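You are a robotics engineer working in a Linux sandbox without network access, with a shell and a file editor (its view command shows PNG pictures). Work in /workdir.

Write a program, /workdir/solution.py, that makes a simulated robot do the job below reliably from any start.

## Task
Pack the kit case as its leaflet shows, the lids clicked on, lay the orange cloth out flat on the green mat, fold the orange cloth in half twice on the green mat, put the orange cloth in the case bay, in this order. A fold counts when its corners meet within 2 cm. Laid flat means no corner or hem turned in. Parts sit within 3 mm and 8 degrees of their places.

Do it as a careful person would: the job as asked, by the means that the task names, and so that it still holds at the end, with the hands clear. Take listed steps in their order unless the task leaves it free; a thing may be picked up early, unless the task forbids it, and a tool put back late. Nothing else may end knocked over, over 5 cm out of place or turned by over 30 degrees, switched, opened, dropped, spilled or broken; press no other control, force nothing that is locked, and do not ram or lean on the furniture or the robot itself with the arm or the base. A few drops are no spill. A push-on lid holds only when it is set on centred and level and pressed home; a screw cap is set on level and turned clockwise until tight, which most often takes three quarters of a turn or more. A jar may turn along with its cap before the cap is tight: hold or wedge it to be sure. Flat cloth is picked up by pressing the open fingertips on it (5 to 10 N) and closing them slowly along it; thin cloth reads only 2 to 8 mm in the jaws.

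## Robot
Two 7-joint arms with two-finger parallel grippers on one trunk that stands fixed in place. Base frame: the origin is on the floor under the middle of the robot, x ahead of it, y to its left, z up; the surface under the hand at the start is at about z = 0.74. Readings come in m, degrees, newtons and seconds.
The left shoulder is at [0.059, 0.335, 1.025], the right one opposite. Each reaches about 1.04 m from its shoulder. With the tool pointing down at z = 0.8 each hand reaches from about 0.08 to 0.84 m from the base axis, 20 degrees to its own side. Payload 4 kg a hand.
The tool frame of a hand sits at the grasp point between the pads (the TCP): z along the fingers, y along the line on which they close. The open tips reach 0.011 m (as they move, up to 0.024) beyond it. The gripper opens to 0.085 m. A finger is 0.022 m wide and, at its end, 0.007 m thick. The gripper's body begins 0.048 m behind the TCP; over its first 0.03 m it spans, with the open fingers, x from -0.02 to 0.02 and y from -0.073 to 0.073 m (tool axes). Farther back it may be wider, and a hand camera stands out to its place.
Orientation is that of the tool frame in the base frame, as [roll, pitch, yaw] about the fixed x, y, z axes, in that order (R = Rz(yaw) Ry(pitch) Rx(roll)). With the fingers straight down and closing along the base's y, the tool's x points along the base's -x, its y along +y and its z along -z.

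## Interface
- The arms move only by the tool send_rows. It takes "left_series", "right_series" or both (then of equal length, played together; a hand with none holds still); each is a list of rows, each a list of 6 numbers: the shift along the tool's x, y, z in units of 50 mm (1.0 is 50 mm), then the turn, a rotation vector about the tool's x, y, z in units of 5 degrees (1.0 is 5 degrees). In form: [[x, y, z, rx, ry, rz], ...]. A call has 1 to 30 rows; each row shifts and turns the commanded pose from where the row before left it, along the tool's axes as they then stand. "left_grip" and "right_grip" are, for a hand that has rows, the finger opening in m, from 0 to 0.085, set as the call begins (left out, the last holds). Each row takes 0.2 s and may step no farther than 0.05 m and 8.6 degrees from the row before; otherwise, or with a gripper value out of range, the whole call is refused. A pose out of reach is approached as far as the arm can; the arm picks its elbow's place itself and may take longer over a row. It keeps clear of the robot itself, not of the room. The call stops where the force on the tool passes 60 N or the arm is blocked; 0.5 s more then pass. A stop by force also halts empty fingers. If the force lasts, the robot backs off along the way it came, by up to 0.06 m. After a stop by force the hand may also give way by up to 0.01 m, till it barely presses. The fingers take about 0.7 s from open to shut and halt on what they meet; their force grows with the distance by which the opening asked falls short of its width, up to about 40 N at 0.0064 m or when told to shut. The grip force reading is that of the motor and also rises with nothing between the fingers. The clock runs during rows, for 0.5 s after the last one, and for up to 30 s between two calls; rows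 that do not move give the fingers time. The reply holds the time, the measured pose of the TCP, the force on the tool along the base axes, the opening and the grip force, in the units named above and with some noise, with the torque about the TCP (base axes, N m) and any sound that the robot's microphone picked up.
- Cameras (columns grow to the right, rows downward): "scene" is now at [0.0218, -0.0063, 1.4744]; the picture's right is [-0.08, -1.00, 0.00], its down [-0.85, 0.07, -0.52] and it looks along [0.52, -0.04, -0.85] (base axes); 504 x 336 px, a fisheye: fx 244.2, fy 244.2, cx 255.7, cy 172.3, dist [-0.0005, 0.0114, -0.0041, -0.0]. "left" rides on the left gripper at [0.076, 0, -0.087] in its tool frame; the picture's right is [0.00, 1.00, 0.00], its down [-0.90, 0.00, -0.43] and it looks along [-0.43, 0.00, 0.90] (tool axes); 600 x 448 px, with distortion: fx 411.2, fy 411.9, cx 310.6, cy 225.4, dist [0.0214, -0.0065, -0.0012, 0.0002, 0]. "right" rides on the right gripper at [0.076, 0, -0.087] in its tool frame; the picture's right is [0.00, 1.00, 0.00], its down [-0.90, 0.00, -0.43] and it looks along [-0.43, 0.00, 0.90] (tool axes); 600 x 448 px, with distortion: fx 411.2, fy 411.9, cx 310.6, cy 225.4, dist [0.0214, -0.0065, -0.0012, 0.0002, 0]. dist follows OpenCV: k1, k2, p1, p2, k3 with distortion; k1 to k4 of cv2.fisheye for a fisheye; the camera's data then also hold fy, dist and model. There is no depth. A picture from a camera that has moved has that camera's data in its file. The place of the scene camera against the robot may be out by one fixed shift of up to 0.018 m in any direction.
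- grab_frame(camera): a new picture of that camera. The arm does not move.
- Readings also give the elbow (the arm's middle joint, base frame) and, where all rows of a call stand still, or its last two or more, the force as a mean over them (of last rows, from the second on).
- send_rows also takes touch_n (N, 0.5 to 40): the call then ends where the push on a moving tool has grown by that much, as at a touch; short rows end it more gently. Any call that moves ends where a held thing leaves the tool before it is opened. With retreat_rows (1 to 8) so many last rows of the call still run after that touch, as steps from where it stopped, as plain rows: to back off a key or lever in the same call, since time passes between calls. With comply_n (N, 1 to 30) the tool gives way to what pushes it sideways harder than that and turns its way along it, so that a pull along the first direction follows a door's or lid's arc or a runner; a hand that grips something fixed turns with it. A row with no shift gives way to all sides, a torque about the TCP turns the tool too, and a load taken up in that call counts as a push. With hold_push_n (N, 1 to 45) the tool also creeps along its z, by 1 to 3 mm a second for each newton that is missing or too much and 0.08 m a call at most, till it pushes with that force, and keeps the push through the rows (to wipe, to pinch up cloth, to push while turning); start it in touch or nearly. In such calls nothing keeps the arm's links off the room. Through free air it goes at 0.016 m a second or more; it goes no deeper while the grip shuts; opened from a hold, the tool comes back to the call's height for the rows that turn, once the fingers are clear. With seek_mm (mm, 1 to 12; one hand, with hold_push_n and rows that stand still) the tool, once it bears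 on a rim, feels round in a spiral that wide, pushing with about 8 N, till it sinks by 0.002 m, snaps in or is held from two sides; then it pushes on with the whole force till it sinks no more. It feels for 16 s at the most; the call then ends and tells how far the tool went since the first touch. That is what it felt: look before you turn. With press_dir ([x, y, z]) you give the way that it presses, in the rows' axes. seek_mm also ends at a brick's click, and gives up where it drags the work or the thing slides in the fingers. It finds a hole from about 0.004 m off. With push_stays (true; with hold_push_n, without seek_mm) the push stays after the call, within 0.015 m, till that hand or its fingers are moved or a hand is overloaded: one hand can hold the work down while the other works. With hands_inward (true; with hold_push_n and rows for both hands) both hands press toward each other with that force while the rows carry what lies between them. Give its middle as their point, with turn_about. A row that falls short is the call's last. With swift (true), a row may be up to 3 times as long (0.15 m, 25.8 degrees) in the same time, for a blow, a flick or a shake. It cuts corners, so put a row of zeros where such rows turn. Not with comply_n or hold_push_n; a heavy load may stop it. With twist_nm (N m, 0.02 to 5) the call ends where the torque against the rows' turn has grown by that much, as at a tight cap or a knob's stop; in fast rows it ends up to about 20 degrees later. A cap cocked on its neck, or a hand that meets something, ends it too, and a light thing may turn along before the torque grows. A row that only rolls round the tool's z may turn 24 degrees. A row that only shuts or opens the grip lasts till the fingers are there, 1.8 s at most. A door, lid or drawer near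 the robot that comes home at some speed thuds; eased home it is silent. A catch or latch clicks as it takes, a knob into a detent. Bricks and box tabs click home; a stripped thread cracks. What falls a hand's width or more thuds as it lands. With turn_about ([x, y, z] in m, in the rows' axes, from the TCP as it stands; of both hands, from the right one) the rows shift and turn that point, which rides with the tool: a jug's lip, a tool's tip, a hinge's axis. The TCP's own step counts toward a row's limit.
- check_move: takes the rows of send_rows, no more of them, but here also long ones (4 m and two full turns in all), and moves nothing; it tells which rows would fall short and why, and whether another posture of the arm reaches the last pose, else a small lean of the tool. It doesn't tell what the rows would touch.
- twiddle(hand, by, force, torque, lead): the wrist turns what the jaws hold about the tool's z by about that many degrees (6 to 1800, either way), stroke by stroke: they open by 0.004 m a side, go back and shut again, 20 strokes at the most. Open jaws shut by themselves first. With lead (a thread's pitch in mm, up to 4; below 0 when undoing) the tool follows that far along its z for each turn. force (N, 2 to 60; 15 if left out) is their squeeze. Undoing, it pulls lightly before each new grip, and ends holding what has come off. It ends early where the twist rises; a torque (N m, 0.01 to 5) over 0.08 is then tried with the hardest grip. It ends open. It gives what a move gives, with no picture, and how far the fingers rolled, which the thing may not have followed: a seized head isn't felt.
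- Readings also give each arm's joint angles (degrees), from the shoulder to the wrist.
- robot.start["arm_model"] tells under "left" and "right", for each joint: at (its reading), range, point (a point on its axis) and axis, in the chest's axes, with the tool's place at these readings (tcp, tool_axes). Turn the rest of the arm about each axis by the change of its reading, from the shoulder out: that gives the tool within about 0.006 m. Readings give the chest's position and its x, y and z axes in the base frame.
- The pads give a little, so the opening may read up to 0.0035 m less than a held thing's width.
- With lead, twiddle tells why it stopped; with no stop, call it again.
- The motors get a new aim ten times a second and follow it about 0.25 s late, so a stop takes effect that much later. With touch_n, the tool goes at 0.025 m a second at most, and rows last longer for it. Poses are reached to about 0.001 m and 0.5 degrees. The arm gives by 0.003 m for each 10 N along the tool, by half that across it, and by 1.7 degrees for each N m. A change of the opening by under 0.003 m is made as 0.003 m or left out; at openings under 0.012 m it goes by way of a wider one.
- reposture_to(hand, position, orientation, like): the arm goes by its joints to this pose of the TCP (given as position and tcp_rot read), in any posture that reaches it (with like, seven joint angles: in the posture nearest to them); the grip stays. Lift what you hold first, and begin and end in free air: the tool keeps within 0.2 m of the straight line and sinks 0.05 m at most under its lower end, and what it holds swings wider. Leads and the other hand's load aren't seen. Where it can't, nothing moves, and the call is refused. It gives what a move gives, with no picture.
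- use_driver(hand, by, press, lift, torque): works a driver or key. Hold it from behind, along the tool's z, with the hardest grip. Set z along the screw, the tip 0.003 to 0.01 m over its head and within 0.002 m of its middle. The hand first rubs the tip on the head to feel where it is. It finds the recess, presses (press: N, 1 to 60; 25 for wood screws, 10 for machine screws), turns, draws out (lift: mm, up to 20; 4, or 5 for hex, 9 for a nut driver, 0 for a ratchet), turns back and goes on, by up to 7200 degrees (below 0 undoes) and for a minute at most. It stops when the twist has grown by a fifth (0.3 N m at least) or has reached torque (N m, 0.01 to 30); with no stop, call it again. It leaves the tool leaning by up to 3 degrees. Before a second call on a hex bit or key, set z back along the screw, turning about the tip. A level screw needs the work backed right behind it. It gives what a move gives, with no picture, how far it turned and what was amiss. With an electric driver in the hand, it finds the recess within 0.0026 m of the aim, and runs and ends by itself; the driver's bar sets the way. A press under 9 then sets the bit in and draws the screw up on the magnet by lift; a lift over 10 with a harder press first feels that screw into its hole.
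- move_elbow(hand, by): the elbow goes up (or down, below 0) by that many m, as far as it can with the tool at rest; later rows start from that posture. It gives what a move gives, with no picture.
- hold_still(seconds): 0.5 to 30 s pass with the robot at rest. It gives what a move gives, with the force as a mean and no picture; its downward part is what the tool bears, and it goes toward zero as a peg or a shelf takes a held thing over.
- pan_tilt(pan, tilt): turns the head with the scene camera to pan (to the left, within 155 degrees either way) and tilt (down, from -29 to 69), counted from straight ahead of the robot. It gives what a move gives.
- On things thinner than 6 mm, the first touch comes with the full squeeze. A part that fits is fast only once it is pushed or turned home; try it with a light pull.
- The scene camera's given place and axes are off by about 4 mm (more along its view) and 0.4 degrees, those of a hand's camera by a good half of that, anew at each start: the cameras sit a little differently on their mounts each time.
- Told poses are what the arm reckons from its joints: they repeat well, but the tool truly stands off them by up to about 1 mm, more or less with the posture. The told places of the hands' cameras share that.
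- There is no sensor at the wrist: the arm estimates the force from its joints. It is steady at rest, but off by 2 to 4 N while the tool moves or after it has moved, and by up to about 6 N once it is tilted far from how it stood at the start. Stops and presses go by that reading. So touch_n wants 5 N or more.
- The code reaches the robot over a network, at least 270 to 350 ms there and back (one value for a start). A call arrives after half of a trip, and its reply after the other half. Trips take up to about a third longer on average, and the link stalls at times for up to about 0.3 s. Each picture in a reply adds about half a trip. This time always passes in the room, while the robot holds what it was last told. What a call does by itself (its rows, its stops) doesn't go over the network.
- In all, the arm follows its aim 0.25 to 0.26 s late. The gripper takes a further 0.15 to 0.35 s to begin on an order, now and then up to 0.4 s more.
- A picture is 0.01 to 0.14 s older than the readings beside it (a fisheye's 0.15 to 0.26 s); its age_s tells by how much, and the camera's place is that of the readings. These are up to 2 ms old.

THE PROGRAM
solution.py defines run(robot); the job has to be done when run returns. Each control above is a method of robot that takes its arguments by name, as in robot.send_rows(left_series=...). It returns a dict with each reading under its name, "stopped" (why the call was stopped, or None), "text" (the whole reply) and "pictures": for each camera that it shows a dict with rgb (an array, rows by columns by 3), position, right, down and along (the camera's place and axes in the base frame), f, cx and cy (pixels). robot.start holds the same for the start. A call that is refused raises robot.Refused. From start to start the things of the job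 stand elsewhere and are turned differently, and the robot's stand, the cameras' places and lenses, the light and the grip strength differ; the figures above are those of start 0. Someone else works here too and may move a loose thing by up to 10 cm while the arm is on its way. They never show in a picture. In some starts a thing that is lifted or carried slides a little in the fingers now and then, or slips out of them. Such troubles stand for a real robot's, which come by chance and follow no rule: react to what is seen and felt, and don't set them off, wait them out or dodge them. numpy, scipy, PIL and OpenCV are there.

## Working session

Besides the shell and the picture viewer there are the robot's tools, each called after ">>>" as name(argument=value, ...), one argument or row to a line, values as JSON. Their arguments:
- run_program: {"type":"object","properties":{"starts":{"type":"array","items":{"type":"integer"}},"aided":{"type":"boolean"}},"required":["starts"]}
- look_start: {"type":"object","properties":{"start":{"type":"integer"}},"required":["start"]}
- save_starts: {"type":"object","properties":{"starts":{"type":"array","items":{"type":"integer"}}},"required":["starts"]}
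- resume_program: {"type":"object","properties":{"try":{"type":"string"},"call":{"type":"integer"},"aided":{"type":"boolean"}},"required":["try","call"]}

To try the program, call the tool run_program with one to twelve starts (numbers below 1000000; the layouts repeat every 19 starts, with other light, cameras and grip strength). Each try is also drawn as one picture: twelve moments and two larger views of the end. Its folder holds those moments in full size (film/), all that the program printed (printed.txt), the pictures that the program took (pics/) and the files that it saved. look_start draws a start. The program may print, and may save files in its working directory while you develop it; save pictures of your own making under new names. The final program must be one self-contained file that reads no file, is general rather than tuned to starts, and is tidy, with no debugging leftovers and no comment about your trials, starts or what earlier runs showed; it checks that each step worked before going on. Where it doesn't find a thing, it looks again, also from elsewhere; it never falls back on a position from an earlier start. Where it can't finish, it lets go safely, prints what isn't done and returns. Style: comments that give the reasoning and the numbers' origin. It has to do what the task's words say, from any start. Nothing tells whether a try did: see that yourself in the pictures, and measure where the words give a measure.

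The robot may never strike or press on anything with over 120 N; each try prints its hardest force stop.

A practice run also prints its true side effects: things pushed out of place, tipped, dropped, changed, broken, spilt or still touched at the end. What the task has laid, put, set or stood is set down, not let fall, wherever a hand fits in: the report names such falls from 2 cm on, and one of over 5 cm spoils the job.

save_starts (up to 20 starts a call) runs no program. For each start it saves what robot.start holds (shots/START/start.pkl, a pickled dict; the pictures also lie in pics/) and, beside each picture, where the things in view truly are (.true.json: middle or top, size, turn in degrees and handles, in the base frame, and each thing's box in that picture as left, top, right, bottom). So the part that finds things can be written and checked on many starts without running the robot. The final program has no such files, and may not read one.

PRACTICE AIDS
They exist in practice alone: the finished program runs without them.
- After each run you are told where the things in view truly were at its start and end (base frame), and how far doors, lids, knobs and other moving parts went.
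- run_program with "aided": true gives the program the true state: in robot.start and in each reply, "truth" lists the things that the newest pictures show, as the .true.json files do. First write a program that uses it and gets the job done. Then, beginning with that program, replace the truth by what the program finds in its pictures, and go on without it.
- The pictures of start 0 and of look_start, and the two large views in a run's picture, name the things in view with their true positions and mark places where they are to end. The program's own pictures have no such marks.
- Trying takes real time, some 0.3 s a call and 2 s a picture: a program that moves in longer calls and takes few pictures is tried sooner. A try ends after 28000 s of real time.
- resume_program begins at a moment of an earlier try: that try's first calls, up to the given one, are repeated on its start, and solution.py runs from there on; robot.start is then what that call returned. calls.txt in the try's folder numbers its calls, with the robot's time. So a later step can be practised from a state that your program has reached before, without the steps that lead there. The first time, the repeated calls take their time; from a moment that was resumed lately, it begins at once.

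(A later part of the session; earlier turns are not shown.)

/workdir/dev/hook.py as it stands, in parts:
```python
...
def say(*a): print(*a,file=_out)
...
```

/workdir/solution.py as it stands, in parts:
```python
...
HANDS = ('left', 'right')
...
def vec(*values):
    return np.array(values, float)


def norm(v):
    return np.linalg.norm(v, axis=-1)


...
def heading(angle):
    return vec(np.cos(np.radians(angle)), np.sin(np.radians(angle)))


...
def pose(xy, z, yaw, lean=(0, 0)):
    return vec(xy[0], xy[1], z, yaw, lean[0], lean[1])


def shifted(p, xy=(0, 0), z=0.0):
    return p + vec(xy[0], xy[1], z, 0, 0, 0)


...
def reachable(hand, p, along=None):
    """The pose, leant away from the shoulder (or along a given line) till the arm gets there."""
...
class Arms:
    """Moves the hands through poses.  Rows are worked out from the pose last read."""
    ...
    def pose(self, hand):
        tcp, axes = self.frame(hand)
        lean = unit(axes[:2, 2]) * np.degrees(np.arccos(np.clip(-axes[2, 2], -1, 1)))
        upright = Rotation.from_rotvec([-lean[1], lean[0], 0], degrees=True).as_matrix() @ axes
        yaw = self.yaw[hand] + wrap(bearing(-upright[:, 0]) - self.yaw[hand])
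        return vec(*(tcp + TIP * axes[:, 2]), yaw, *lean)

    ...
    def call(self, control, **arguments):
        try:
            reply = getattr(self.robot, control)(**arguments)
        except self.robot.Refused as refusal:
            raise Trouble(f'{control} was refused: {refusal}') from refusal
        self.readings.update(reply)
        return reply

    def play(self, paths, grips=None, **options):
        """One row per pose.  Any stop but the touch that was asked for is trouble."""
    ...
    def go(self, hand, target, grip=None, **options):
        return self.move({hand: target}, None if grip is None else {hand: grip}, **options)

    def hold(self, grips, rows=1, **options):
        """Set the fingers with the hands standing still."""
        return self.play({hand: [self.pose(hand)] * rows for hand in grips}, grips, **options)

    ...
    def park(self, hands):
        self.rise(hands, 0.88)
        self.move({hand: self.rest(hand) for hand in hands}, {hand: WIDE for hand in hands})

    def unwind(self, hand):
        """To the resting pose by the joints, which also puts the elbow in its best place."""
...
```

```bash
cd /workdir; cat dev/vw.py dev/mont.py dev/show.sh; ls runs/022_start1/pics; cat runs/022_start1/truth.json | head -c 3500; python3 dev/mont.py 4 0.6 runs/022_start1/pics/*.png
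```

```text
import json,pickle,numpy as np,cv2
def load(f):
    f=f.replace('.png','');c=json.load(open(f+'.json'));c['rgb']=cv2.imread(f+'.png')[...,::-1].copy();return c
def proj(c,p):
    d=np.atleast_2d(p)-np.array(c['position']);q=np.stack([d@c['right'],d@c['down'],d@c['along']],1)
    K=np.array([[c['f'],0,c['cx']],[0,c['fy'],c['cy']],[0,0,1.]])
    if c.get('model')=='fisheye': return cv2.fisheye.projectPoints(q[None],np.zeros(3),np.zeros(3),K,np.array(c['dist'],float))[0][0]
    return cv2.projectPoints(q,np.zeros(3),np.zeros(3),K,np.array(c['dist'],float))[0][:,0]
def top(c,m,hx,hy,z,res):
    gx,gy=np.meshgrid(np.arange(hx,-hx,-res),np.arange(hy,-hy,-res),indexing='ij')
    p=np.stack([m[0]+gx.ravel(),m[1]+gy.ravel(),0*gx.ravel()+z],1);uv=proj(c,p).reshape(*gx.shape,2).astype('f4')
    return cv2.remap(c['rgb'][...,::-1].copy(),uv[...,0],uv[...,1],cv2.INTER_CUBIC)
import cv2,numpy as np,sys,glob
def mont(files,cols,scale=1,out='/workdir/v/a.png',crop=None,size=(600,448)):
    ims=[]
    for f in files:
        im=cv2.imread(f) if isinstance(f,str) else f
        if crop and im.shape[:2]==(448,600): im=im[crop[1]:crop[3],crop[0]:crop[2]]
        if im.shape[:2]==(336,504): im=im[20:260,100:420]
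        s=size if not crop else (crop[2]-crop[0],crop[3]-crop[1])
        im=cv2.resize(im,(int(s[0]*scale),int(s[1]*scale)),interpolation=cv2.INTER_AREA if scale<1 else cv2.INTER_CUBIC)
        if isinstance(f,str): cv2.putText(im,f.split('_start')[-1].replace('/pics/',' ').replace('.png',''),(3,14),0,.5,(0,255,255),1)
        ims.append(im)
    while len(ims)%cols: ims.append(ims[0]*0)
    cv2.imwrite(out,np.vstack([np.hstack(ims[i:i+cols]) for i in range(0,len(ims),cols)]))
if __name__=='__main__':
    fs=[f for g in sys.argv[3:] for f in sorted(glob.glob(g))]
    mont(fs,int(sys.argv[1]),float(sys.argv[2])); print(len(fs))
cd /workdir; d=$(ls -d runs/* | tail -1); grep -E "look|PINCH|GRIP|hand out of" $d/log.txt | sed -E "s,q \[[^]]*\],," | cut -c1-${3:-200}; python3 dev/mont.py ${2:-3} ${4:-0.7} $(ls $d/pics/*.png | tail -$1)
000_left.json
000_left.png
000_right.json
000_right.png
000_scene.json
000_scene.png
006_scene.json
006_scene.png
008_right.json
008_right.png
011_right.json
011_right.png
013_right.json
013_right.png
017_right.json
017_right.png
022_left.json
022_left.png
025_left.json
025_left.png
027_left.json
027_left.png
031_left.json
031_left.png
034_left.json
034_left.png
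036_left.json
036_left.png
039_left.json
039_left.png
041_left.json
041_left.png
044_left.json
044_left.png
047_left.json
047_left.png
049_left.json
049_left.png
051_left.json
051_left.png
054_left.json
054_left.png
{"red parts pot": {"name": "red parts pot", "centre": [0.459, 0.236, 0.761], "size": [0.044, 0.044, 0.042], "yaw": -97.0, "tilt": 0, "foot_top_z": [0.74, 0.782]}, "yellow parts pot": {"name": "yellow parts pot", "centre": [0.521, 0.317, 0.761], "size": [0.044, 0.044, 0.042], "yaw": -104.0, "tilt": 0, "foot_top_z": [0.74, 0.782]}, "blue parts pot": {"name": "blue parts pot", "centre": [0.539, -0.135, 0.761], "size": [0.044, 0.044, 0.042], "yaw": 137.0, "tilt": 0, "foot_top_z": [0.74, 0.782]}, "dark pusher": {"name": "dark pusher", "centre": [0.54, 0.172, 0.768], "size": [0.024, 0.024, 0.056], "yaw": 139.0, "tilt": 0, "foot_top_z": [0.74, 0.796]}, "red pot lid": {"name": "red pot lid", "centre": [0.592, 0.362, 0.748], "size": [0.044, 0.044, 0.016], "yaw": -6.0, "tilt": 0, "foot_top_z": [0.74, 0.756]}, "yellow pot lid": {"name": "yellow pot lid", "centre": [0.474, 0.123, 0.748], "size": [0.044, 0.044, 0.016], "yaw": -111.0, "tilt": 0, "foot_top_z": [0.74, 0.756]}, "blue pot lid": {"name": "blue pot lid", "centre": [0.44, 0.338, 0.748], "size": [0.044, 0.044, 0.016], "yaw": -35.0, "tilt": 0, "foot_top_z": [0.74, 0.756]}, "orange cloth": {"name": "orange cloth", "centre": [0.678, -0.09, 0.762], "corners": [[0.746, -0.15, 0.751], [0.717, 0.017, 0.741], [0.574, -0.075, 0.741], [0.62, -0.175, 0.743]], "top_z": 0.808, "own_corners": [[0.574, -0.075, 0.741], [0.667, -0.187, 0.741], [0.689, -0.153, 0.741], [0.717, 0.017, 0.741]], "lies_open": 0.26}, "green mat": {"name": "green mat", "top": [0.635, -0.165, 0.74], "size": [0.41, 0.46], "yaw": -90.0}, "case bay": {"name":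 "case bay", "top": [0.721, 0.2, 0.746], "size": [0.228, 0.172], "yaw": -90.0}, "black lock pack": {"name": "black lock pack", "centre": [0.595, 0.47, 0.748], "size": [0.042, 0.072, 0.017], "yaw": -86.0, "tilt": 0, "foot_top_z": [0.74, 0.757]}, "brown mailer right front ear": {"name": "brown mailer right front ear", "centre": [0.568, 0.65, 0.741], "handles": [[0.572, 0.63, 0.741]], "moves": "turns", "axis": [-1.0, 0.0, 0.0], "pivot": [0.566, 0.675, 0.741], "now": -0.0, "shut_open": [90.0, 0.0]}, "red lock pack": {"name": "red lock pack", "centre": [0.705, 0.47, 0.748], "size": [0.042, 0.072, 0.017], "yaw": -93.0, "tilt": 0, "foot_top_z": [0.74, 0.757]}, "brown mailer right inner wall": {"name": "brown mailer right inner wall", "centre": [0.655, 0.571, 0.741], "handles": [[0.655, 0.547, 0.741]], "moves": "turns", "axis": [-1.0, 0.0, 0.0], "pivot": [0.655, 0.602, 0.741], "now": 0.0, "shut_open": [90.0, 0.0]}, "brown mailer right wall top": {"name": "brown mailer right wall top", "centre": [0.655, 0.605, 0.741], "moves": "turns", "axis": [-1.0, 0.0, 0.0], "pivot": [0.655, 0.609, 0.741], "now": 0.0, "shut_open": [90.0, 0.0]}, "kit case": {"name": "kit case", "centre": [0.695, 0.2, 0.755], "size": [0.24, 0.236, 0.03], "yaw": -90.0, "tilt": 0, "foot_top_z": [0.74, 0.77]}, "clear case lid": {"name": "clear case lid", "centre": [0.75, -0.522, 0.751], "size": [0.182, 0.126, 0.023], "yaw": -90.0, "tilt": 0, "foot_top_z": [0.74, 0.763]}, "kit leaflet": {"name": "kit leaflet", "centre": [0.935, 0.123, 0.873], "size": [0.42, 0.193, 0.265], "yaw": -88.0, "tilt": 0, "foot_top_z": [0.74, 1.005]}, "blue lock pack": {"name": "blue lock pack", "centre": [0.815, 0.47, 0.748], "size": [0.042, 0.072, 0.017], "yaw": -88.0, "tilt": 0, "foot_top_z": [0.74, 0.757]}, "brown mailer right outer wall":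 {"name": "brown mailer right outer wall", "centre": [0.655, 0.64, 0.741], "moves": "turns", "axis": [-1.0, 0.0,21
```

View /workdir/v/a.png

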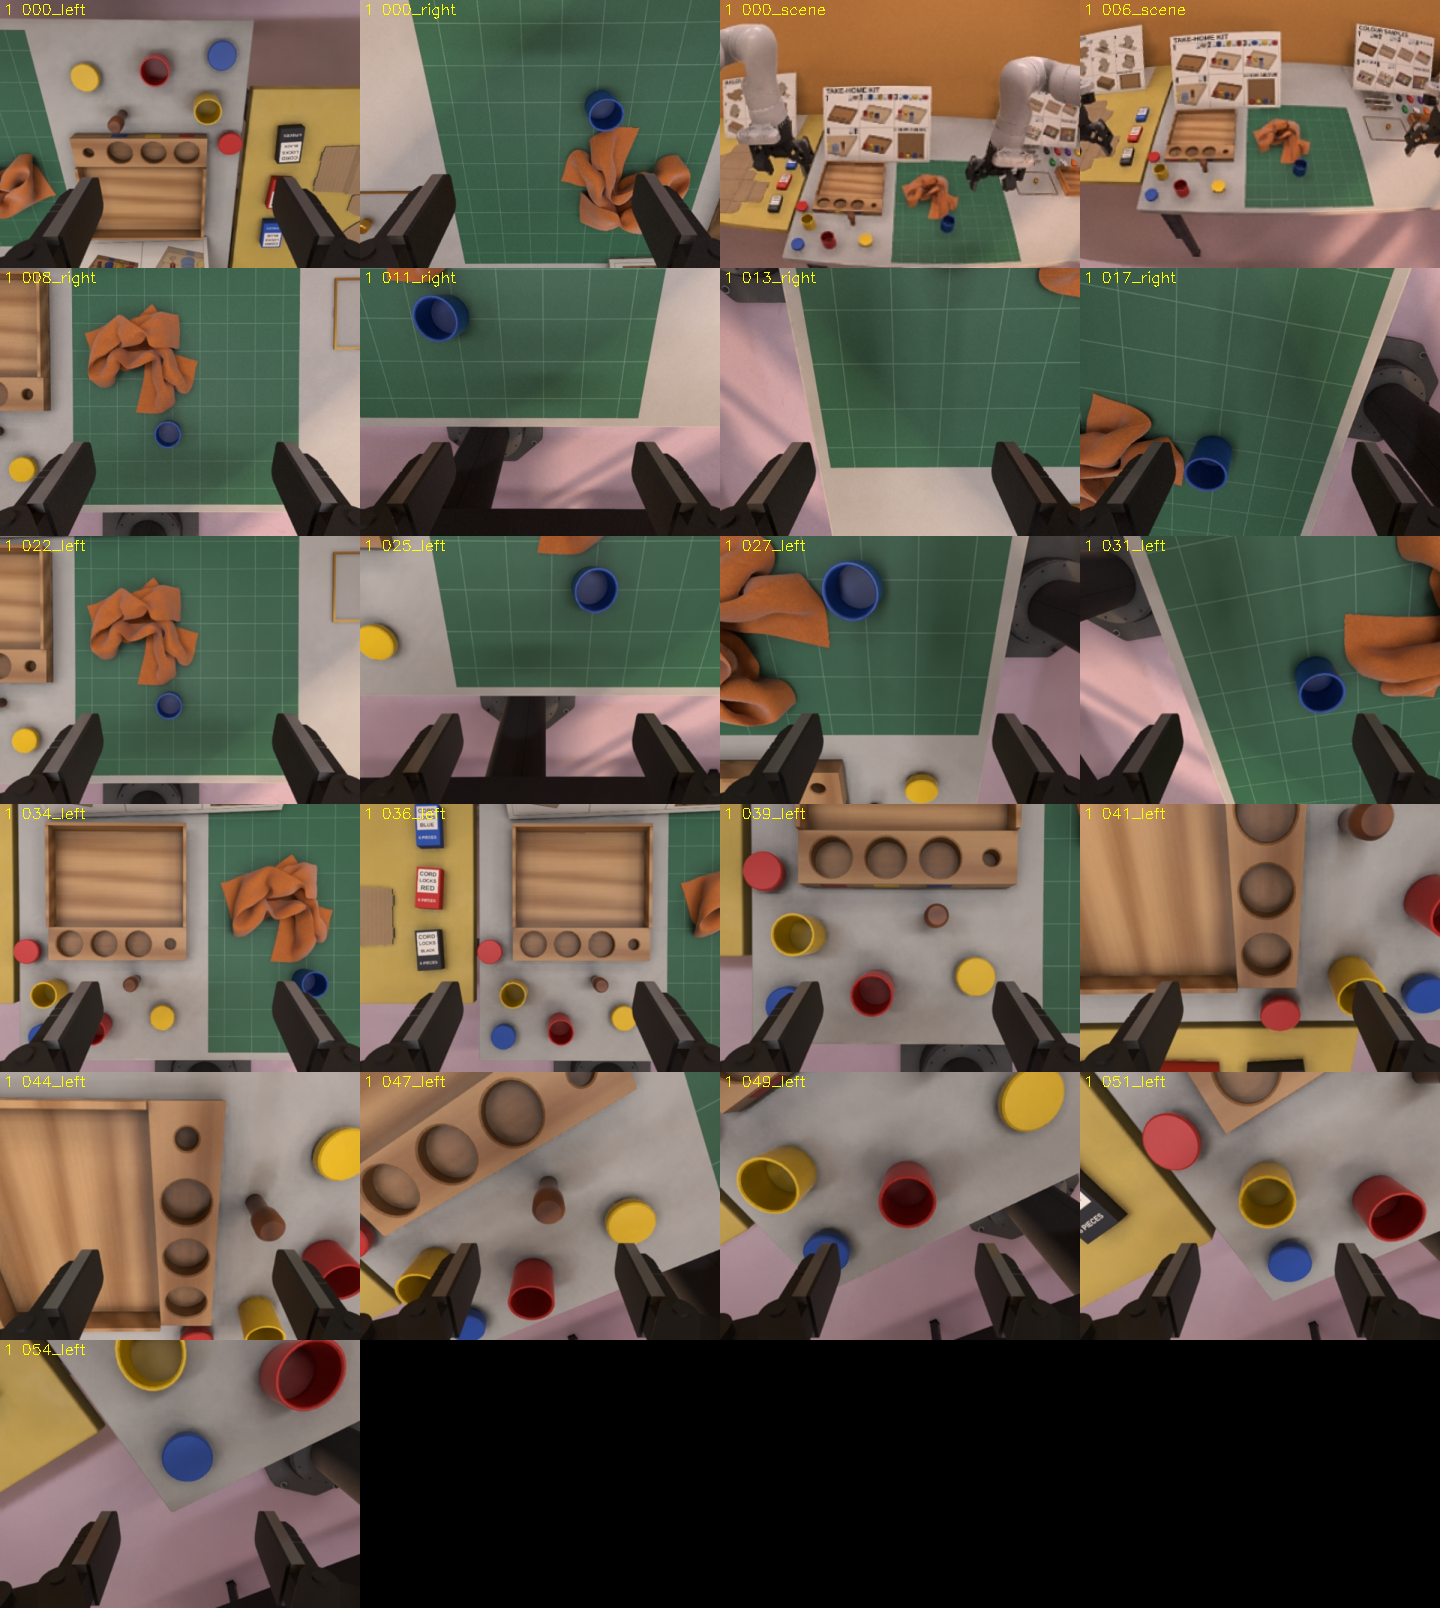

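```bash
cd /workdir; python3 dev/mont.py 2 1.3 runs/022_start1/pics/039_left.png runs/022_start1/pics/044_left.png runs/022_start1/pics/047_left.png runs/022_start1/pics/049_left.png
```

```text
4
```

View /workdir/v/a.png

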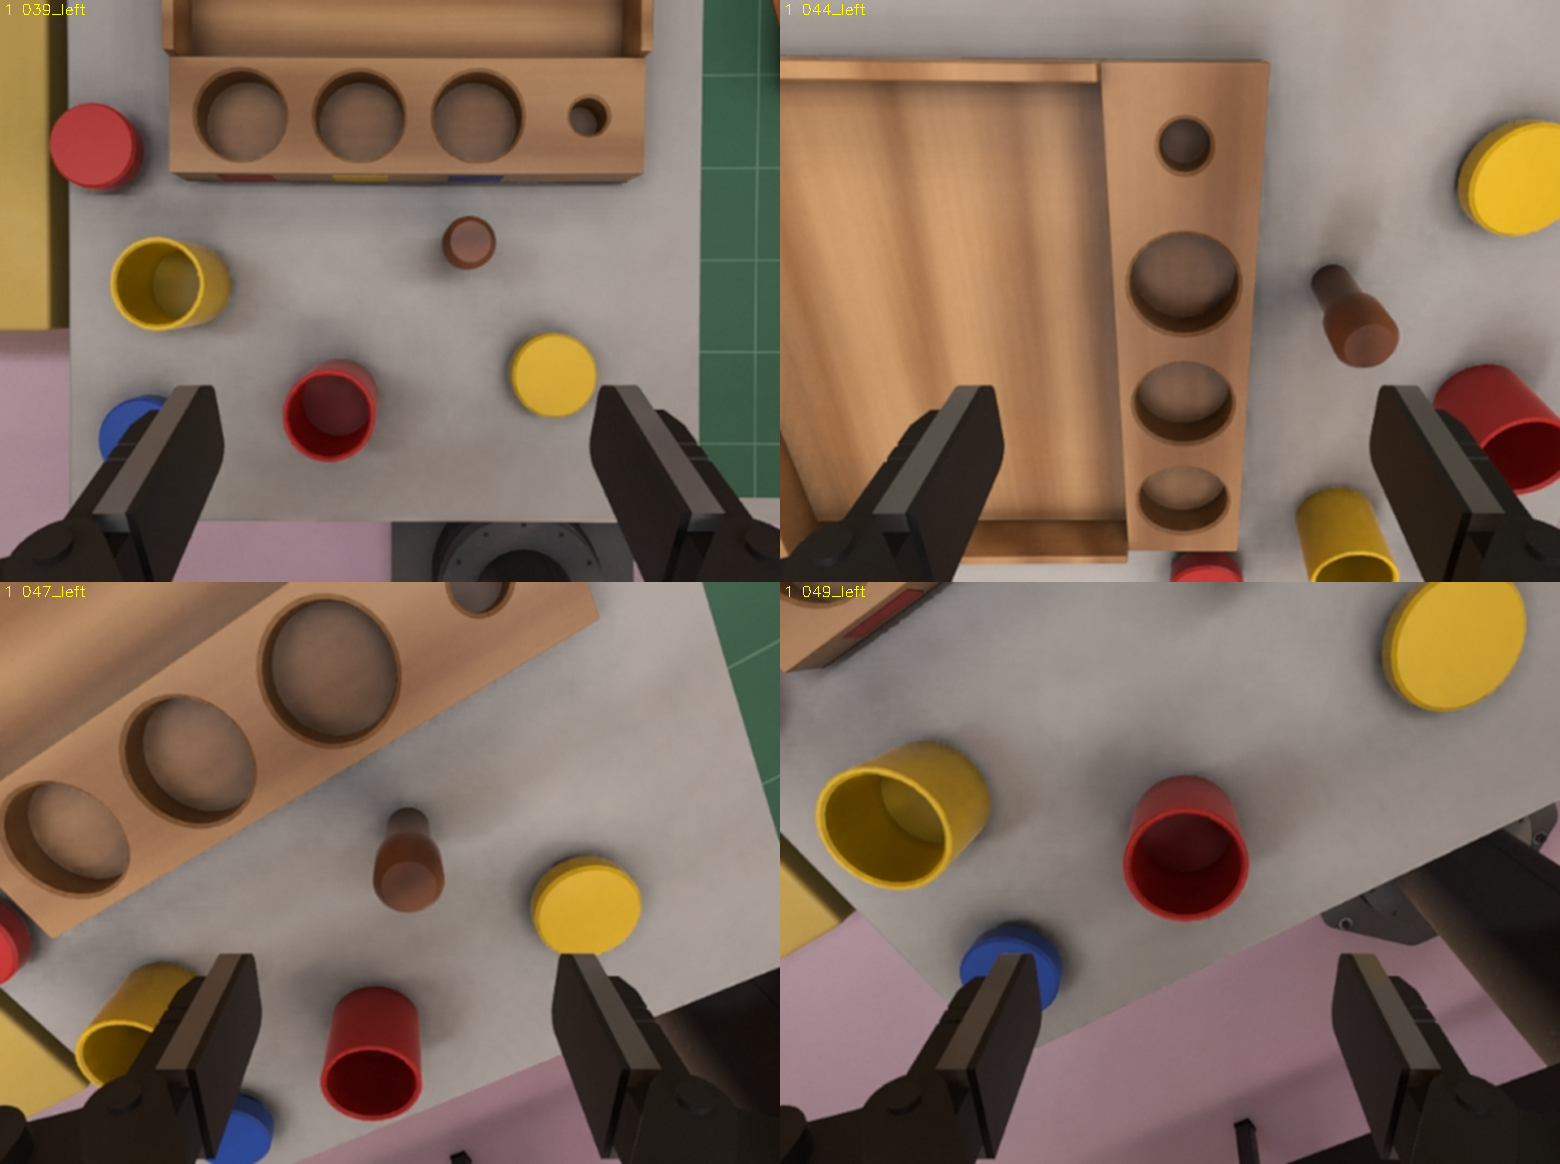

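```bash
cd /workdir; cat > dev/y2.py <<'EOF'
def run(robot):
    A=Arms(robot)
    pic=lambda c:A.call('grab_frame',camera=c)
    for t in robot.start['truth']: TRUTH[t['name']]=t
    for h in HANDS: A.unwind(h)
    A.call('pan_tilt',pan=15,tilt=55); pic('scene')
    case=vec(*TRUTH['case bay']['top'])[:2]-(0.026,0)
    h='left'
    A.go(h,reachable(h,pose(case+(-0.14,0),1.06,180,(25,0))),settle=1); pic(h)
    def P(n): return vec(*TRUTH[n]['centre'])[:2]
    def T(n): say('TRUTH',n,TRUTH[n]['centre'],TRUTH[n].get('tilt'),TRUTH[n]['foot_top_z'])
    wells={'red':case+(-.089,.0845),'yellow':case+(-.089,.024),'blue':case+(-.089,-.036)}
    offs={'red':(0,0),'yellow':(0,.0015),'blue':(.0025,0)}
    names=[c+s for c in wells for s in (' parts pot',' pot lid')]+['dark pusher']
    def yawfor(n):
        best=None
        for y in range(60,241,10):
            d=heading(y+90); cl=min(norm(P(n)+s*d*.04-P(m)) for m in names if m!=n for s in(1,-1))
            sc=min(cl,.07)-abs(y-90)*1e-5
            if best is None or sc>best[0]: best=(sc,y)
        return best[1]
    def take(n,z,open_,shut):
        y=yawfor(n)
        A.go(h,pose(P(n),0.85,y),grip=open_); A.go(h,pose(P(n),z,y),speed=.12,settle=1)
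        A.hold({h:shut},2); A.go(h,pose(P(n),0.85,y),settle=1); pic(h)
    for c in wells:
        take(c+' parts pot',0.760,.062,.040)
        w=wells[c]+offs[c]
        A.go(h,pose(w,0.85,90)); A.go(h,pose(w,0.792,90),settle=2); pic(h)
        A.go(h,pose(w,0.760,90),touch_n=8,speed=.025)
        A.hold({h:.056},2); A.go(h,pose(w,0.85,90),settle=1); pic(h); T(c+' parts pot')
    for c in wells:
        take(c+' pot lid',0.7465,.062,.040)
        w=P(c+' parts pot')+offs[c]
        A.go(h,pose(w,0.85,90)); A.go(h,pose(w,0.805,90),settle=2); pic(h)
        if c=='red':
            A.go('right',pose(w+(0,-.20),0.80,-90,(0,70)),settle=1); pic('right'); A.park(['right'])
        A.go(h,pose(w,0.780,90),touch_n=8,speed=.025); pic(h); T(c+' pot lid')
        if c!='yellow':
            r=A.play({h:[A.pose(h)]*8},hold_push_n=25); say(r['text']); pic(h); T(c+' pot lid')
        A.hold({h:.056},2); A.go(h,pose(w,0.85,90),grip=.056,settle=1); pic(h); T(c+' pot lid')
        A.go(h,pose(w,0.81,90),grip=.01); A.go(h,pose(w,0.785,90),touch_n=6,speed=.025)
        r=A.play({h:[A.pose(h)]*8},hold_push_n=30); say(r['text'])
        A.go(h,pose(w,0.85,90),grip=.056,settle=1); pic(h); T(c+' pot lid')
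    take('dark pusher',0.770,.045,.018)
    w=case+(-.089,-.0925)
    A.go(h,pose(w,0.85,90)); A.go(h,pose(w,0.802,90),settle=2); pic(h)
    A.go(h,pose(w,0.765,90),touch_n=8,speed=.025)
    A.hold({h:.04},2); A.go(h,pose(w,0.86,90),settle=1); pic(h); T('dark pusher')
    A.go(h,reachable(h,pose(case+(-0.14,0),0.95,180,(25,0))),settle=1,grip=.085); pic(h)
    import json; json.dump(TRUTH,open('truth.json','w'))
EOF
cat src/*.py dev/hook.py dev/y2.py > solution.py
```

```text
(no output)
```

>>> run_program(
  starts=[1],
  aided=true,
)

```text
start 1: the program ran to its end; ended at 217 s after 119 calls; force stops 0; side effects: none; picture: runs/023_start1/film.png
truly, at the start (base frame, m): red parts pot middle [0.459, 0.236, 0.761], turned -97.0 degrees; yellow parts pot middle [0.521, 0.317, 0.761], turned -104.0 degrees; blue parts pot middle [0.539, -0.135, 0.761], turned 137.0 degrees; dark pusher middle [0.54, 0.172, 0.768], turned 139.0 degrees; red pot lid middle [0.592, 0.362, 0.748], turned -6.0 degrees; yellow pot lid middle [0.474, 0.123, 0.748], turned -111.0 degrees; blue pot lid middle [0.44, 0.338, 0.748], turned -35.0 degrees; orange cloth middle [0.678, -0.09, 0.762], its own corners [[0.574, -0.075, 0.741], [0.667, -0.187, 0.741], [0.689, -0.153, 0.741], [0.717, 0.017, 0.741]], 26% lying open; green mat top [0.635, -0.165, 0.74], turned -90.0 degrees; case bay top [0.721, 0.2, 0.746], turned -90.0 degrees; black lock pack middle [0.595, 0.47, 0.748], turned -86.0 degrees; kit case middle [0.695, 0.2, 0.755], turned -90.0 degrees; red lock pack middle [0.705, 0.47, 0.748], turned -93.0 degrees
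truly, at the end (base frame, m): red parts pot middle [0.608, 0.286, 0.767], turned -96.0 degrees; yellow parts pot middle [0.607, 0.225, 0.767], turned 162.0 degrees; blue parts pot middle [0.606, 0.165, 0.767], turned 134.0 degrees; dark pusher middle [0.605, 0.114, 0.78], turned 45.0 degrees; red pot lid middle [0.608, 0.286, 0.79], turned -8.0 degrees; yellow pot lid middle [0.607, 0.225, 0.79], turned -81.0 degrees; blue pot lid middle [0.606, 0.165, 0.79], turned -30.0 degrees; orange cloth middle [0.678, -0.09, 0.762], its own corners [[0.574, -0.075, 0.741], [0.667, -0.187, 0.741], [0.689, -0.153, 0.741], [0.717, 0.017, 0.741]], 26% lying open; green mat top [0.635, -0.165, 0.74], turned -90.0 degrees; case bay top [0.721, 0.201, 0.746], turned -90.0 degrees; kit case middle [0.695, 0.201, 0.755], turned -90.0 degrees; black lock pack middle [0.595, 0.47, 0.748], turned -86.0 degrees; red lock pack middle [0.705, 0.47, 0.748], turned -93.0 degrees; kit leaflet middle [0.935, 0.123, 0.873], turned -88.0 degrees; blue lock pack middle [0.815, 0.47, 0.748], turned -88.0 degrees
truly, parts that move: brown mailer right front ear turns from 90 (shut) to 0 (open) degrees: -0 at the start, -0 to -0 on the way, -0 at the end; brown mailer right inner wall turns from 90 (shut) to 0 (open) degrees: 0 at the start, 0 to 0 on the way, 0 at the end; brown mailer right wall top turns from 90 (shut) to 0 (open) degrees: 0 at the start, 0 to 0 on the way, 0 at the end; brown mailer right outer wall turns from 90 (shut) to 0 (open) degrees: -0 at the start, -0 to -0 on the way, -0 at the end
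```

```bash
cd /workdir; grep -vE "^(left_|right_|chest|head|clock)" runs/023_start1/log.txt | sed -E "s, q [-0-9 ]+ t , t ," | grep -v " pic " | cut -c1-330 | sed -n '3,400p' | grep -E "touch|push|TRUTH|sound|click|w 0.04[0-5]|w 0.02" | cut -c1-300; ls runs/023_start1/pics/*.png | xargs -n1 basename | tr '\n' ' '
```

```text
9 l 0.4594 0.2358 0.7602 90 0 -0 F -0.3 -0.9 1.7 w 0.0432 17.2 t 30.1 36  
10 l 0.4591 0.2361 0.8498 90 -0 0 F 3.1 -0.3 0.3 w 0.0432 17.5 t 31.8 39  
12 l 0.6064 0.2856 0.8499 90 -0 0 F 2.1 -0.6 1.3 w 0.0432 17.6 t 34.1 45  
13 l 0.6055 0.2835 0.7931 90 0 0 F 1.9 -1.5 1.2 w 0.0432 16.7 t 35.9 48  
15 l 0.6061 0.2832 0.7787 90 0 -0 F 1.6 -2.3 2.6 w 0.0428 17.2 t 38.4 53 {'touch_n': 8} ["stopped in row 5 (left hand): the force on the tool changed by as much as was asked; the commanded pose now lies on the row's line, as far along as the tool got"]
TRUTH red parts pot [0.606, 0.28, 0.774] 18 [0.747, 0.801]
21 l 0.5210 0.3171 0.7601 180 -0 -0 F 1.5 1.4 2.4 w 0.0425 20.7 t 49.5 66  
22 l 0.5207 0.3171 0.8500 180 0 0 F 2.0 1.1 0.7 w 0.0425 19.4 t 51.7 69  
24 l 0.6067 0.2252 0.8499 90 0 -0 F 2.8 1.0 1.5 w 0.0425 20.1 t 55.8 78  
25 l 0.6058 0.2255 0.7918 90 0 -0 F 3.2 -0.5 2.6 w 0.0425 19.5 t 57.5 81  
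27 l 0.6060 0.2236 0.7796 90 -0 -0 F 1.7 -3.0 0.8 w 0.0422 19.2 t 60.2 86 {'touch_n': 8} ["stopped in row 6 (left hand): the force on the tool changed by as much as was asked; the commanded pose now lies on the row's line, as far along as the tool got"]
TRUTH yellow parts pot [0.606, 0.222, 0.773] 16 [0.745, 0.802]
33 l 0.5390 -0.1365 0.7618 90 0 -0 F 3.1 -0.2 2.0 w 0.0435 17.6 t 71.1 100  
34 l 0.5391 -0.1342 0.8501 90 -0 -0 F 2.7 0.0 2.0 w 0.0435 17.2 t 72.8 102  
36 l 0.6085 0.1645 0.8493 90 0 -0 F 2.8 0.5 1.9 w 0.0435 17.1 t 75.8 107  
37 l 0.6081 0.1636 0.7923 90 0 0 F 2.2 -0.4 1.5 w 0.0435 17.5 t 77.6 110  
39 l 0.6083 0.1638 0.7820 90 0 0 F 1.0 -1.1 3.7 w 0.0435 16.8 t 80.1 115 {'touch_n': 8} ["stopped in row 4 (left hand): the force on the tool changed by as much as was asked; the commanded pose now lies on the row's line, as far along as the tool got"]
TRUTH blue parts pot [0.602, 0.166, 0.773] 16 [0.744, 0.802]
45 l 0.5927 0.3626 0.7463 90 0 0 F 1.7 -0.3 1.8 w 0.0435 17.2 t 89.9 127  
46 l 0.5912 0.3633 0.8507 90 0 0 F 3.2 -2.2 2.1 w 0.0435 17.7 t 91.6 130  
48 l 0.6057 0.2813 0.8497 90 0 0 F 1.2 1.9 1.9 w 0.0435 18.2 t 93.8 133  
49 l 0.6064 0.2821 0.8053 90 0 -0 F 2.2 0.3 3.3 w 0.0435 17.9 t 95.5 136  
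56 l 0.6060 0.2818 0.7927 90 0 -0 F 3.0 1.8 2.1 w 0.0435 17.8 t 111.8 156 {'touch_n': 8} ["stopped in row 6 (left hand): the force on the tool changed by as much as was asked; the commanded pose now lies on the row's line, as far along as the tool got"]
TRUTH red pot lid [0.606, 0.28, 0.795] 14 [0.781, 0.808]
58 l 0.6084 0.2832 0.7863 90 1 0 F -0.8 1.6 21.8 w 0.0435 18.3 t 114.8 162 {'hold_push_n': 25} 
TRUTH red pot lid [0.608, 0.282, 0.792] 22 [0.774, 0.809]
TRUTH red pot lid [0.608, 0.282, 0.793] 23 [0.776, 0.811]
64 l 0.6071 0.2818 0.8051 90 0 -0 F 0.8 -1.1 0.7 w 0.0099 0.0 t 123.6 173 {'touch_n': 6} ["stopped in row 3 (left hand): the force on the tool changed by as much as was asked; the commanded pose now lies on the row's line, as far along as the tool got"]
65 l 0.6079 0.2816 0.7984 90 0 0 F -3.7 1.8 29.9 w 0.0109 2.8 t 126.2 176 {'hold_push_n': 30} ['heard: snap']
TRUTH red pot lid [0.607, 0.286, 0.79] 0 [0.782, 0.799]
70 l 0.4741 0.1218 0.7467 60 -0 -0 F 2.8 0.8 4.5 w 0.0435 17.4 t 135.1 188  
71 l 0.4745 0.1225 0.8497 60 -0 -0 F 3.9 -1.2 1.5 w 0.0435 16.9 t 136.8 191  
73 l 0.6054 0.2246 0.8491 90 -0 -0 F 0.7 -0.6 1.2 w 0.0435 17.8 t 139.3 195  
74 l 0.6063 0.2237 0.8059 90 0 0 F 2.3 1.0 1.4 w 0.0435 17.7 t 141.1 197  
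76 l 0.6059 0.2246 0.7888 90 -0 0 F 1.2 1.8 1.0 w 0.0435 17.3 t 143.9 202 {'touch_n': 8} ['heard: snap', "stopped in row 6 (left hand): the force on the tool changed by as much as was asked; the commanded pose now lies on the row's line, as far along as the tool got"]
TRUTH yellow pot lid [0.606, 0.225, 0.791] 1 [0.782, 0.799]
TRUTH yellow pot lid [0.606, 0.225, 0.79] 0 [0.782, 0.799]
82 l 0.6063 0.2233 0.7989 90 0 0 F 2.5 0.8 1.4 w 0.0105 0.3 t 151.8 214 {'touch_n': 6} ["stopped in row 4 (left hand): the force on the tool changed by as much as was asked; the commanded pose now lies on the row's line, as far along as the tool got"]
83 l 0.6067 0.2233 0.7984 90 0 0 F -8.5 1.1 30.7 w 0.0082 7.8 t 154.8 220 {'hold_push_n': 30} 
TRUTH yellow pot lid [0.607, 0.226, 0.79] 0 [0.782, 0.799]
88 l 0.4408 0.3385 0.7456 90 -0 -0 F 2.8 -1.5 1.3 w 0.0439 17.2 t 163.8 233  
89 l 0.4413 0.3375 0.8508 90 -0 -0 F 2.0 -1.0 1.6 w 0.0439 17.6 t 165.6 236  
91 l 0.6037 0.1655 0.8483 90 -0 0 F 0.7 -0.2 0.2 w 0.0435 17.2 t 168.5 241  
92 l 0.6051 0.1672 0.8058 90 -0 0 F 1.9 1.1 0.9 w 0.0435 21.7 t 170.2 243  
94 l 0.6054 0.1663 0.7876 90 0 -0 F 0.7 0.1 3.0 w 0.0435 20.8 t 173.1 249 {'touch_n': 8} ['heard: snap', "stopped in row 6 (left hand): the force on the tool changed by as much as was asked; the commanded pose now lies on the row's line, as far along as the tool got"]
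TRUTH blue pot lid [0.605, 0.165, 0.791] 1 [0.782, 0.8]
96 l 0.6067 0.1661 0.7865 90 1 -0 F -4.3 2.4 24.8 w 0.0435 21.1 t 176.1 255 {'hold_push_n': 25} 
TRUTH blue pot lid [0.606, 0.165, 0.79] 0 [0.782, 0.798]
TRUTH blue pot lid [0.606, 0.165, 0.79] 0 [0.782, 0.799]
102 l 0.6057 0.1664 0.7989 90 0 0 F 4.1 -1.4 4.0 w 0.0105 0.0 t 185.3 267 {'touch_n': 6} ["stopped in row 4 (left hand): the force on the tool changed by as much as was asked; the commanded pose now lies on the row's line, as far along as the tool got"]
103 l 0.6058 0.1661 0.7983 90 0 0 F -5.4 2.7 30.3 w 0.0082 6.1 t 187.9 271 {'hold_push_n': 30} 
TRUTH blue pot lid [0.606, 0.165, 0.79] 0 [0.782, 0.799]
106 l 0.5404 0.1719 0.8504 180 0 -0 F 3.1 -2.1 1.4 w 0.0449 0.1 t 193.8 279  
107 l 0.5392 0.1724 0.7698 180 -0 0 F 2.1 -0.9 1.1 w 0.0449 0.1 t 195.8 280  
108 l 0.5391 0.1725 0.7697 180 -0 0 F 1.9 -1.1 1.1 w 0.0235 21.0 t 198.2 283  
109 l 0.5400 0.1723 0.8501 180 -0 -0 F 3.0 0.4 0.3 w 0.0235 20.7 t 200.0 286  
111 l 0.6061 0.1080 0.8500 90 0 0 F 3.0 0.7 2.0 w 0.0235 21.1 t 204.0 293  
112 l 0.6062 0.1071 0.8019 90 -0 0 F 1.8 0.6 1.5 w 0.0235 20.9 t 205.7 295  
114 l 0.6061 0.1081 0.7904 90 -0 0 F 1.8 -0.5 2.3 w 0.0235 20.8 t 208.2 300 {'touch_n': 8} ["stopped in row 5 (left hand): the force on the tool changed by as much as was asked; the commanded pose now lies on the row's line, as far along as the tool got"]
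115 l 0.6066 0.1072 0.7902 90 -0 -0 F 2.5 0.4 1.9 w 0.0405 0.0 t 209.9 302  
116 l 0.6052 0.1080 0.8603 90 0 0 F 2.4 -0.7 -0.2 w 0.0405 0.1 t 211.6 303  
TRUTH dark pusher [0.605, 0.114, 0.78] 11 [0.749, 0.81]
000_left.png 000_right.png 000_scene.png 006_scene.png 008_left.png 015_left.png 018_left.png 023_left.png 030_left.png 034_left.png 039_left.png 045_left.png 049_left.png 054_left.png 060_left.png 064_left.png 068_right.png 073_left.png 075_left.png 079_left.png 085_left.png 091_left.png 095_left.png 097_left.png 100_left.png 106_left.png 112_left.png 116_left.png 118_left.png 120_left.png 124_left.png 130_left.png 136_left.png 139_left.png 144_left.png 146_left.png 
```

```bash
cd /workdir; cd runs/023_start1/pics; python3 ../../../dev/mont.py 3 0.9 018_left.png 023_left.png 034_left.png 054_left.png 064_left.png 068_right.png 139_left.png 144_left.png 146_left.png
```

```text
9
```

View /workdir/v/a.png

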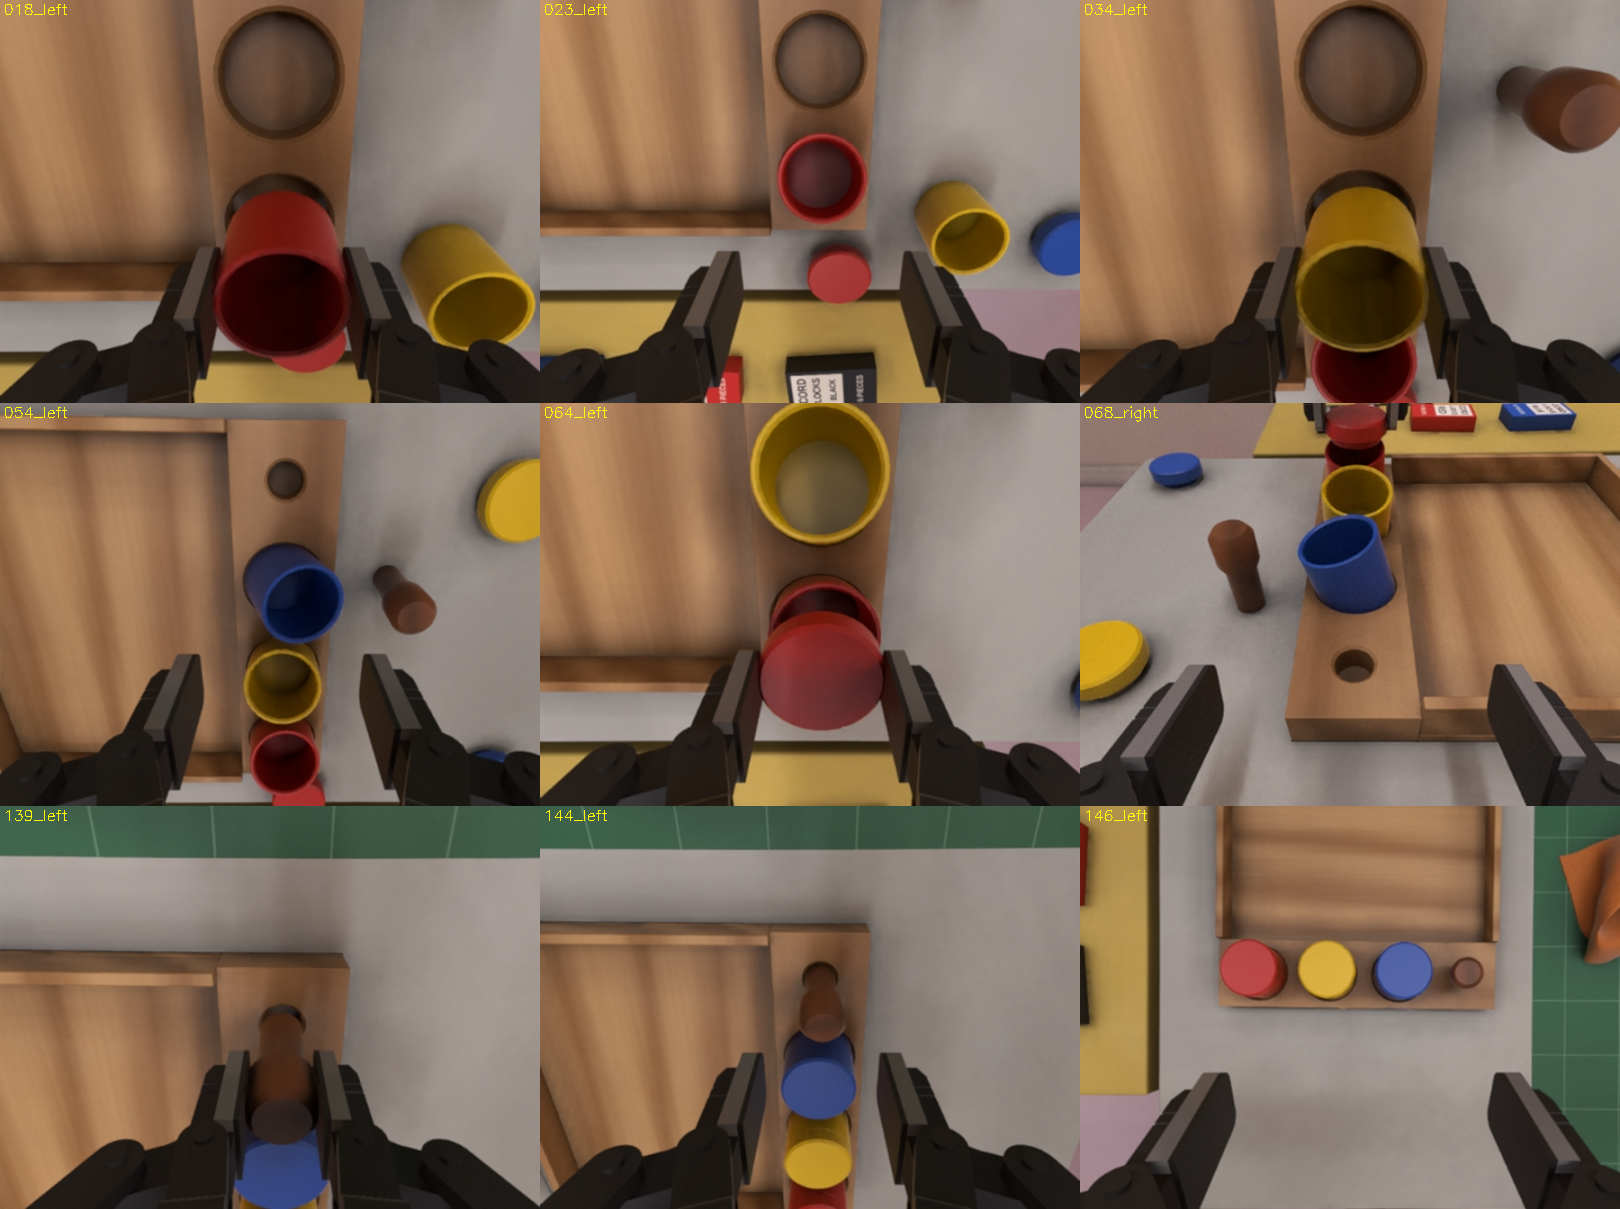

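```bash
cd /workdir; sed -n 8,20p runs/023_start1/calls.txt | cut -c1-150; cat > dev/y3.py <<'EOF'
def run(robot):
    A=Arms(robot); A.yaw={'left':90,'right':-180}
    pic=lambda c:A.call('grab_frame',camera=c)
    h='left'
    def T(n): say('TRUTH',n,TRUTH[n]['centre'],TRUTH[n].get('tilt'),TRUTH[n]['foot_top_z'],TRUTH['kit case']['centre'] if 'kit case' in TRUTH else '',TRUTH.get('kit case',{}).get('yaw'))
    w0=vec(.606,.2853)
    for off in [(0,0),(0,.002),(0,-.002),(.002,0),(-.002,0),(.003,.002),(0,0)]:
        w=w0+off; say('OFF',off)
        A.go(h,pose(w,0.788,90),settle=1,speed=.1); A.go(h,pose(w,0.786,90),settle=1)
        A.go(h,pose(w,0.762,90),touch_n=12,speed=.025)
        if A.pose(h)[2]>.770:
            A.play({h:[A.pose(h)]*4},hold_push_n=12,seek_mm=4)
        A.go(h,shifted(A.pose(h),z=.03),speed=.1); pic(h); T('red parts pot')
EOF
cat src/*.py dev/hook.py dev/y3.py > solution.py
```

```text
8 28.4 s send_rows
9 30.1 s send_rows
10 31.8 s send_rows
11 32.3 s grab_frame
12 34.1 s send_rows
13 35.9 s send_rows
14 36.2 s grab_frame
15 38.4 s send_rows
16 40.1 s send_rows
17 41.5 s send_rows
18 41.9 s grab_frame
19 45.4 s send_rows
20 47.3 s send_rows
```

>>> resume_program(
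  try="023_start1",
  call=14,
  aided=true,
)

```text
start 1: the program crashed; ended at 45 s after 4 calls; force stops 0; side effects: hk pot0 is still touched; picture: runs/024_start1/film.png
truly, at the start (base frame, m): red parts pot middle [0.459, 0.236, 0.761], turned -97.0 degrees; yellow parts pot middle [0.521, 0.317, 0.761], turned -104.0 degrees; blue parts pot middle [0.539, -0.135, 0.761], turned 137.0 degrees; dark pusher middle [0.54, 0.172, 0.768], turned 139.0 degrees; red pot lid middle [0.592, 0.362, 0.748], turned -6.0 degrees; yellow pot lid middle [0.474, 0.123, 0.748], turned -111.0 degrees; blue pot lid middle [0.44, 0.338, 0.748], turned -35.0 degrees; orange cloth middle [0.678, -0.09, 0.762], its own corners [[0.574, -0.075, 0.741], [0.667, -0.187, 0.741], [0.689, -0.153, 0.741], [0.717, 0.017, 0.741]], 26% lying open; green mat top [0.635, -0.165, 0.74], turned -90.0 degrees; case bay top [0.721, 0.2, 0.746], turned -90.0 degrees; black lock pack middle [0.595, 0.47, 0.748], turned -86.0 degrees; kit case middle [0.695, 0.2, 0.755], turned -90.0 degrees; red lock pack middle [0.705, 0.47, 0.748], turned -93.0 degrees
truly, at the end (base frame, m): red parts pot middle [0.606, 0.281, 0.772], turned -92.0 degrees; yellow parts pot middle [0.521, 0.317, 0.761], turned -104.0 degrees; blue parts pot middle [0.539, -0.135, 0.761], turned 137.0 degrees; dark pusher middle [0.54, 0.172, 0.768], turned 139.0 degrees; red pot lid middle [0.592, 0.362, 0.748], turned -6.0 degrees; yellow pot lid middle [0.474, 0.123, 0.748], turned -111.0 degrees; blue pot lid middle [0.44, 0.338, 0.748], turned -35.0 degrees; orange cloth middle [0.678, -0.09, 0.762], its own corners [[0.574, -0.075, 0.741], [0.667, -0.187, 0.741], [0.689, -0.153,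 0.741], [0.717, 0.017, 0.741]], 26% lying open; green mat top [0.635, -0.165, 0.74], turned -90.0 degrees; case bay top [0.721, 0.2, 0.746], turned -90.0 degrees; kit case middle [0.695, 0.2, 0.755], turned -90.0 degrees; black lock pack middle [0.595, 0.47, 0.748], turned -86.0 degrees; red lock pack middle [0.705, 0.47, 0.748], turned -93.0 degrees; blue lock pack middle [0.815, 0.47, 0.748], turned -88.0 degrees; brown mailer right inner wall middle [0.655, 0.571, 0.741], turned to 0.0 degrees (shut 90.0, open 0.0); kit leaflet middle [0.935, 0.123, 0.873], turned -88.0 degrees
truly, parts that move: brown mailer right front ear turns from 90 (shut) to 0 (open) degrees: -0 at the start, -0 to -0 on the way, -0 at the end; brown mailer right inner wall turns from 90 (shut) to 0 (open) degrees: 0 at the start, 0 to 0 on the way, 0 at the end; brown mailer right wall top turns from 90 (shut) to 0 (open) degrees: 0 at the start, 0 to 0 on the way, 0 at the end
Traceback (most recent call last):
  File "solution.py", line 251, in run
    A.play({h:[A.pose(h)]*4},hold_push_n=12,seek_mm=4)
    ~~~~~~^^^^^^^^^^^^^^^^^^^^^^^^^^^^^^^^^^^^^^^^^^^^
  File "solution.py", line 168, in play
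    raise Trouble(reply['stopped'])
<run_path>.Trouble: stopped in row 4 (left hand): it sank and bears again, or is held from two sides; the commanded pose is now the measured one
```

```bash
cd /workdir; cat > dev/log.sh <<'EOF'
#!/bin/bash
# dev/log.sh [run-dir] [grep pattern] [width]
cd /workdir; d=${1:-$(ls -d runs/* | tail -1)}; [ -d "$d" ] || d=$(ls -d runs/*$1* | tail -1)
sed -E "s, q [-0-9 ]+ t , t ,; s/stopped in row ([0-9]+) \((left|right) hand\): the force on the tool changed by as much as was asked[^\"]*/TOUCH/" $d/log.txt | grep -E "${2:-.}" | cut -c1-${3:-260}
EOF
chmod +x dev/log.sh; dev/log.sh "" | grep -v " pic "
```

```text
OFF (0, 0)
1 l 0.6061 0.2853 0.7875 90 0 0 F 1.4 0.3 0.5 w 0.0432 17.1 t 37.7 34  
2 l 0.6066 0.2854 0.7867 90 -0 -0 F 2.1 -1.5 2.4 w 0.0432 17.5 t 39.0 35  
3 l 0.6068 0.2807 0.7746 90 0 -0 F 0.0 -0.9 2.5 w 0.0428 15.4 t 41.0 38 {'touch_n': 12} ["TOUCH"]
4 l 0.6065 0.2793 0.7680 91 1 -0 F 1.9 -0.6 2.3 w 0.0425 19.9 t 44.4 43 {'hold_push_n': 12, 'seek_mm': 4} ['the left tool went since the first touch: [-0.0002, -0.0011, -0.006]', 'stopped in row 4 (left hand): it sank and bears again, or is held from two sides
```

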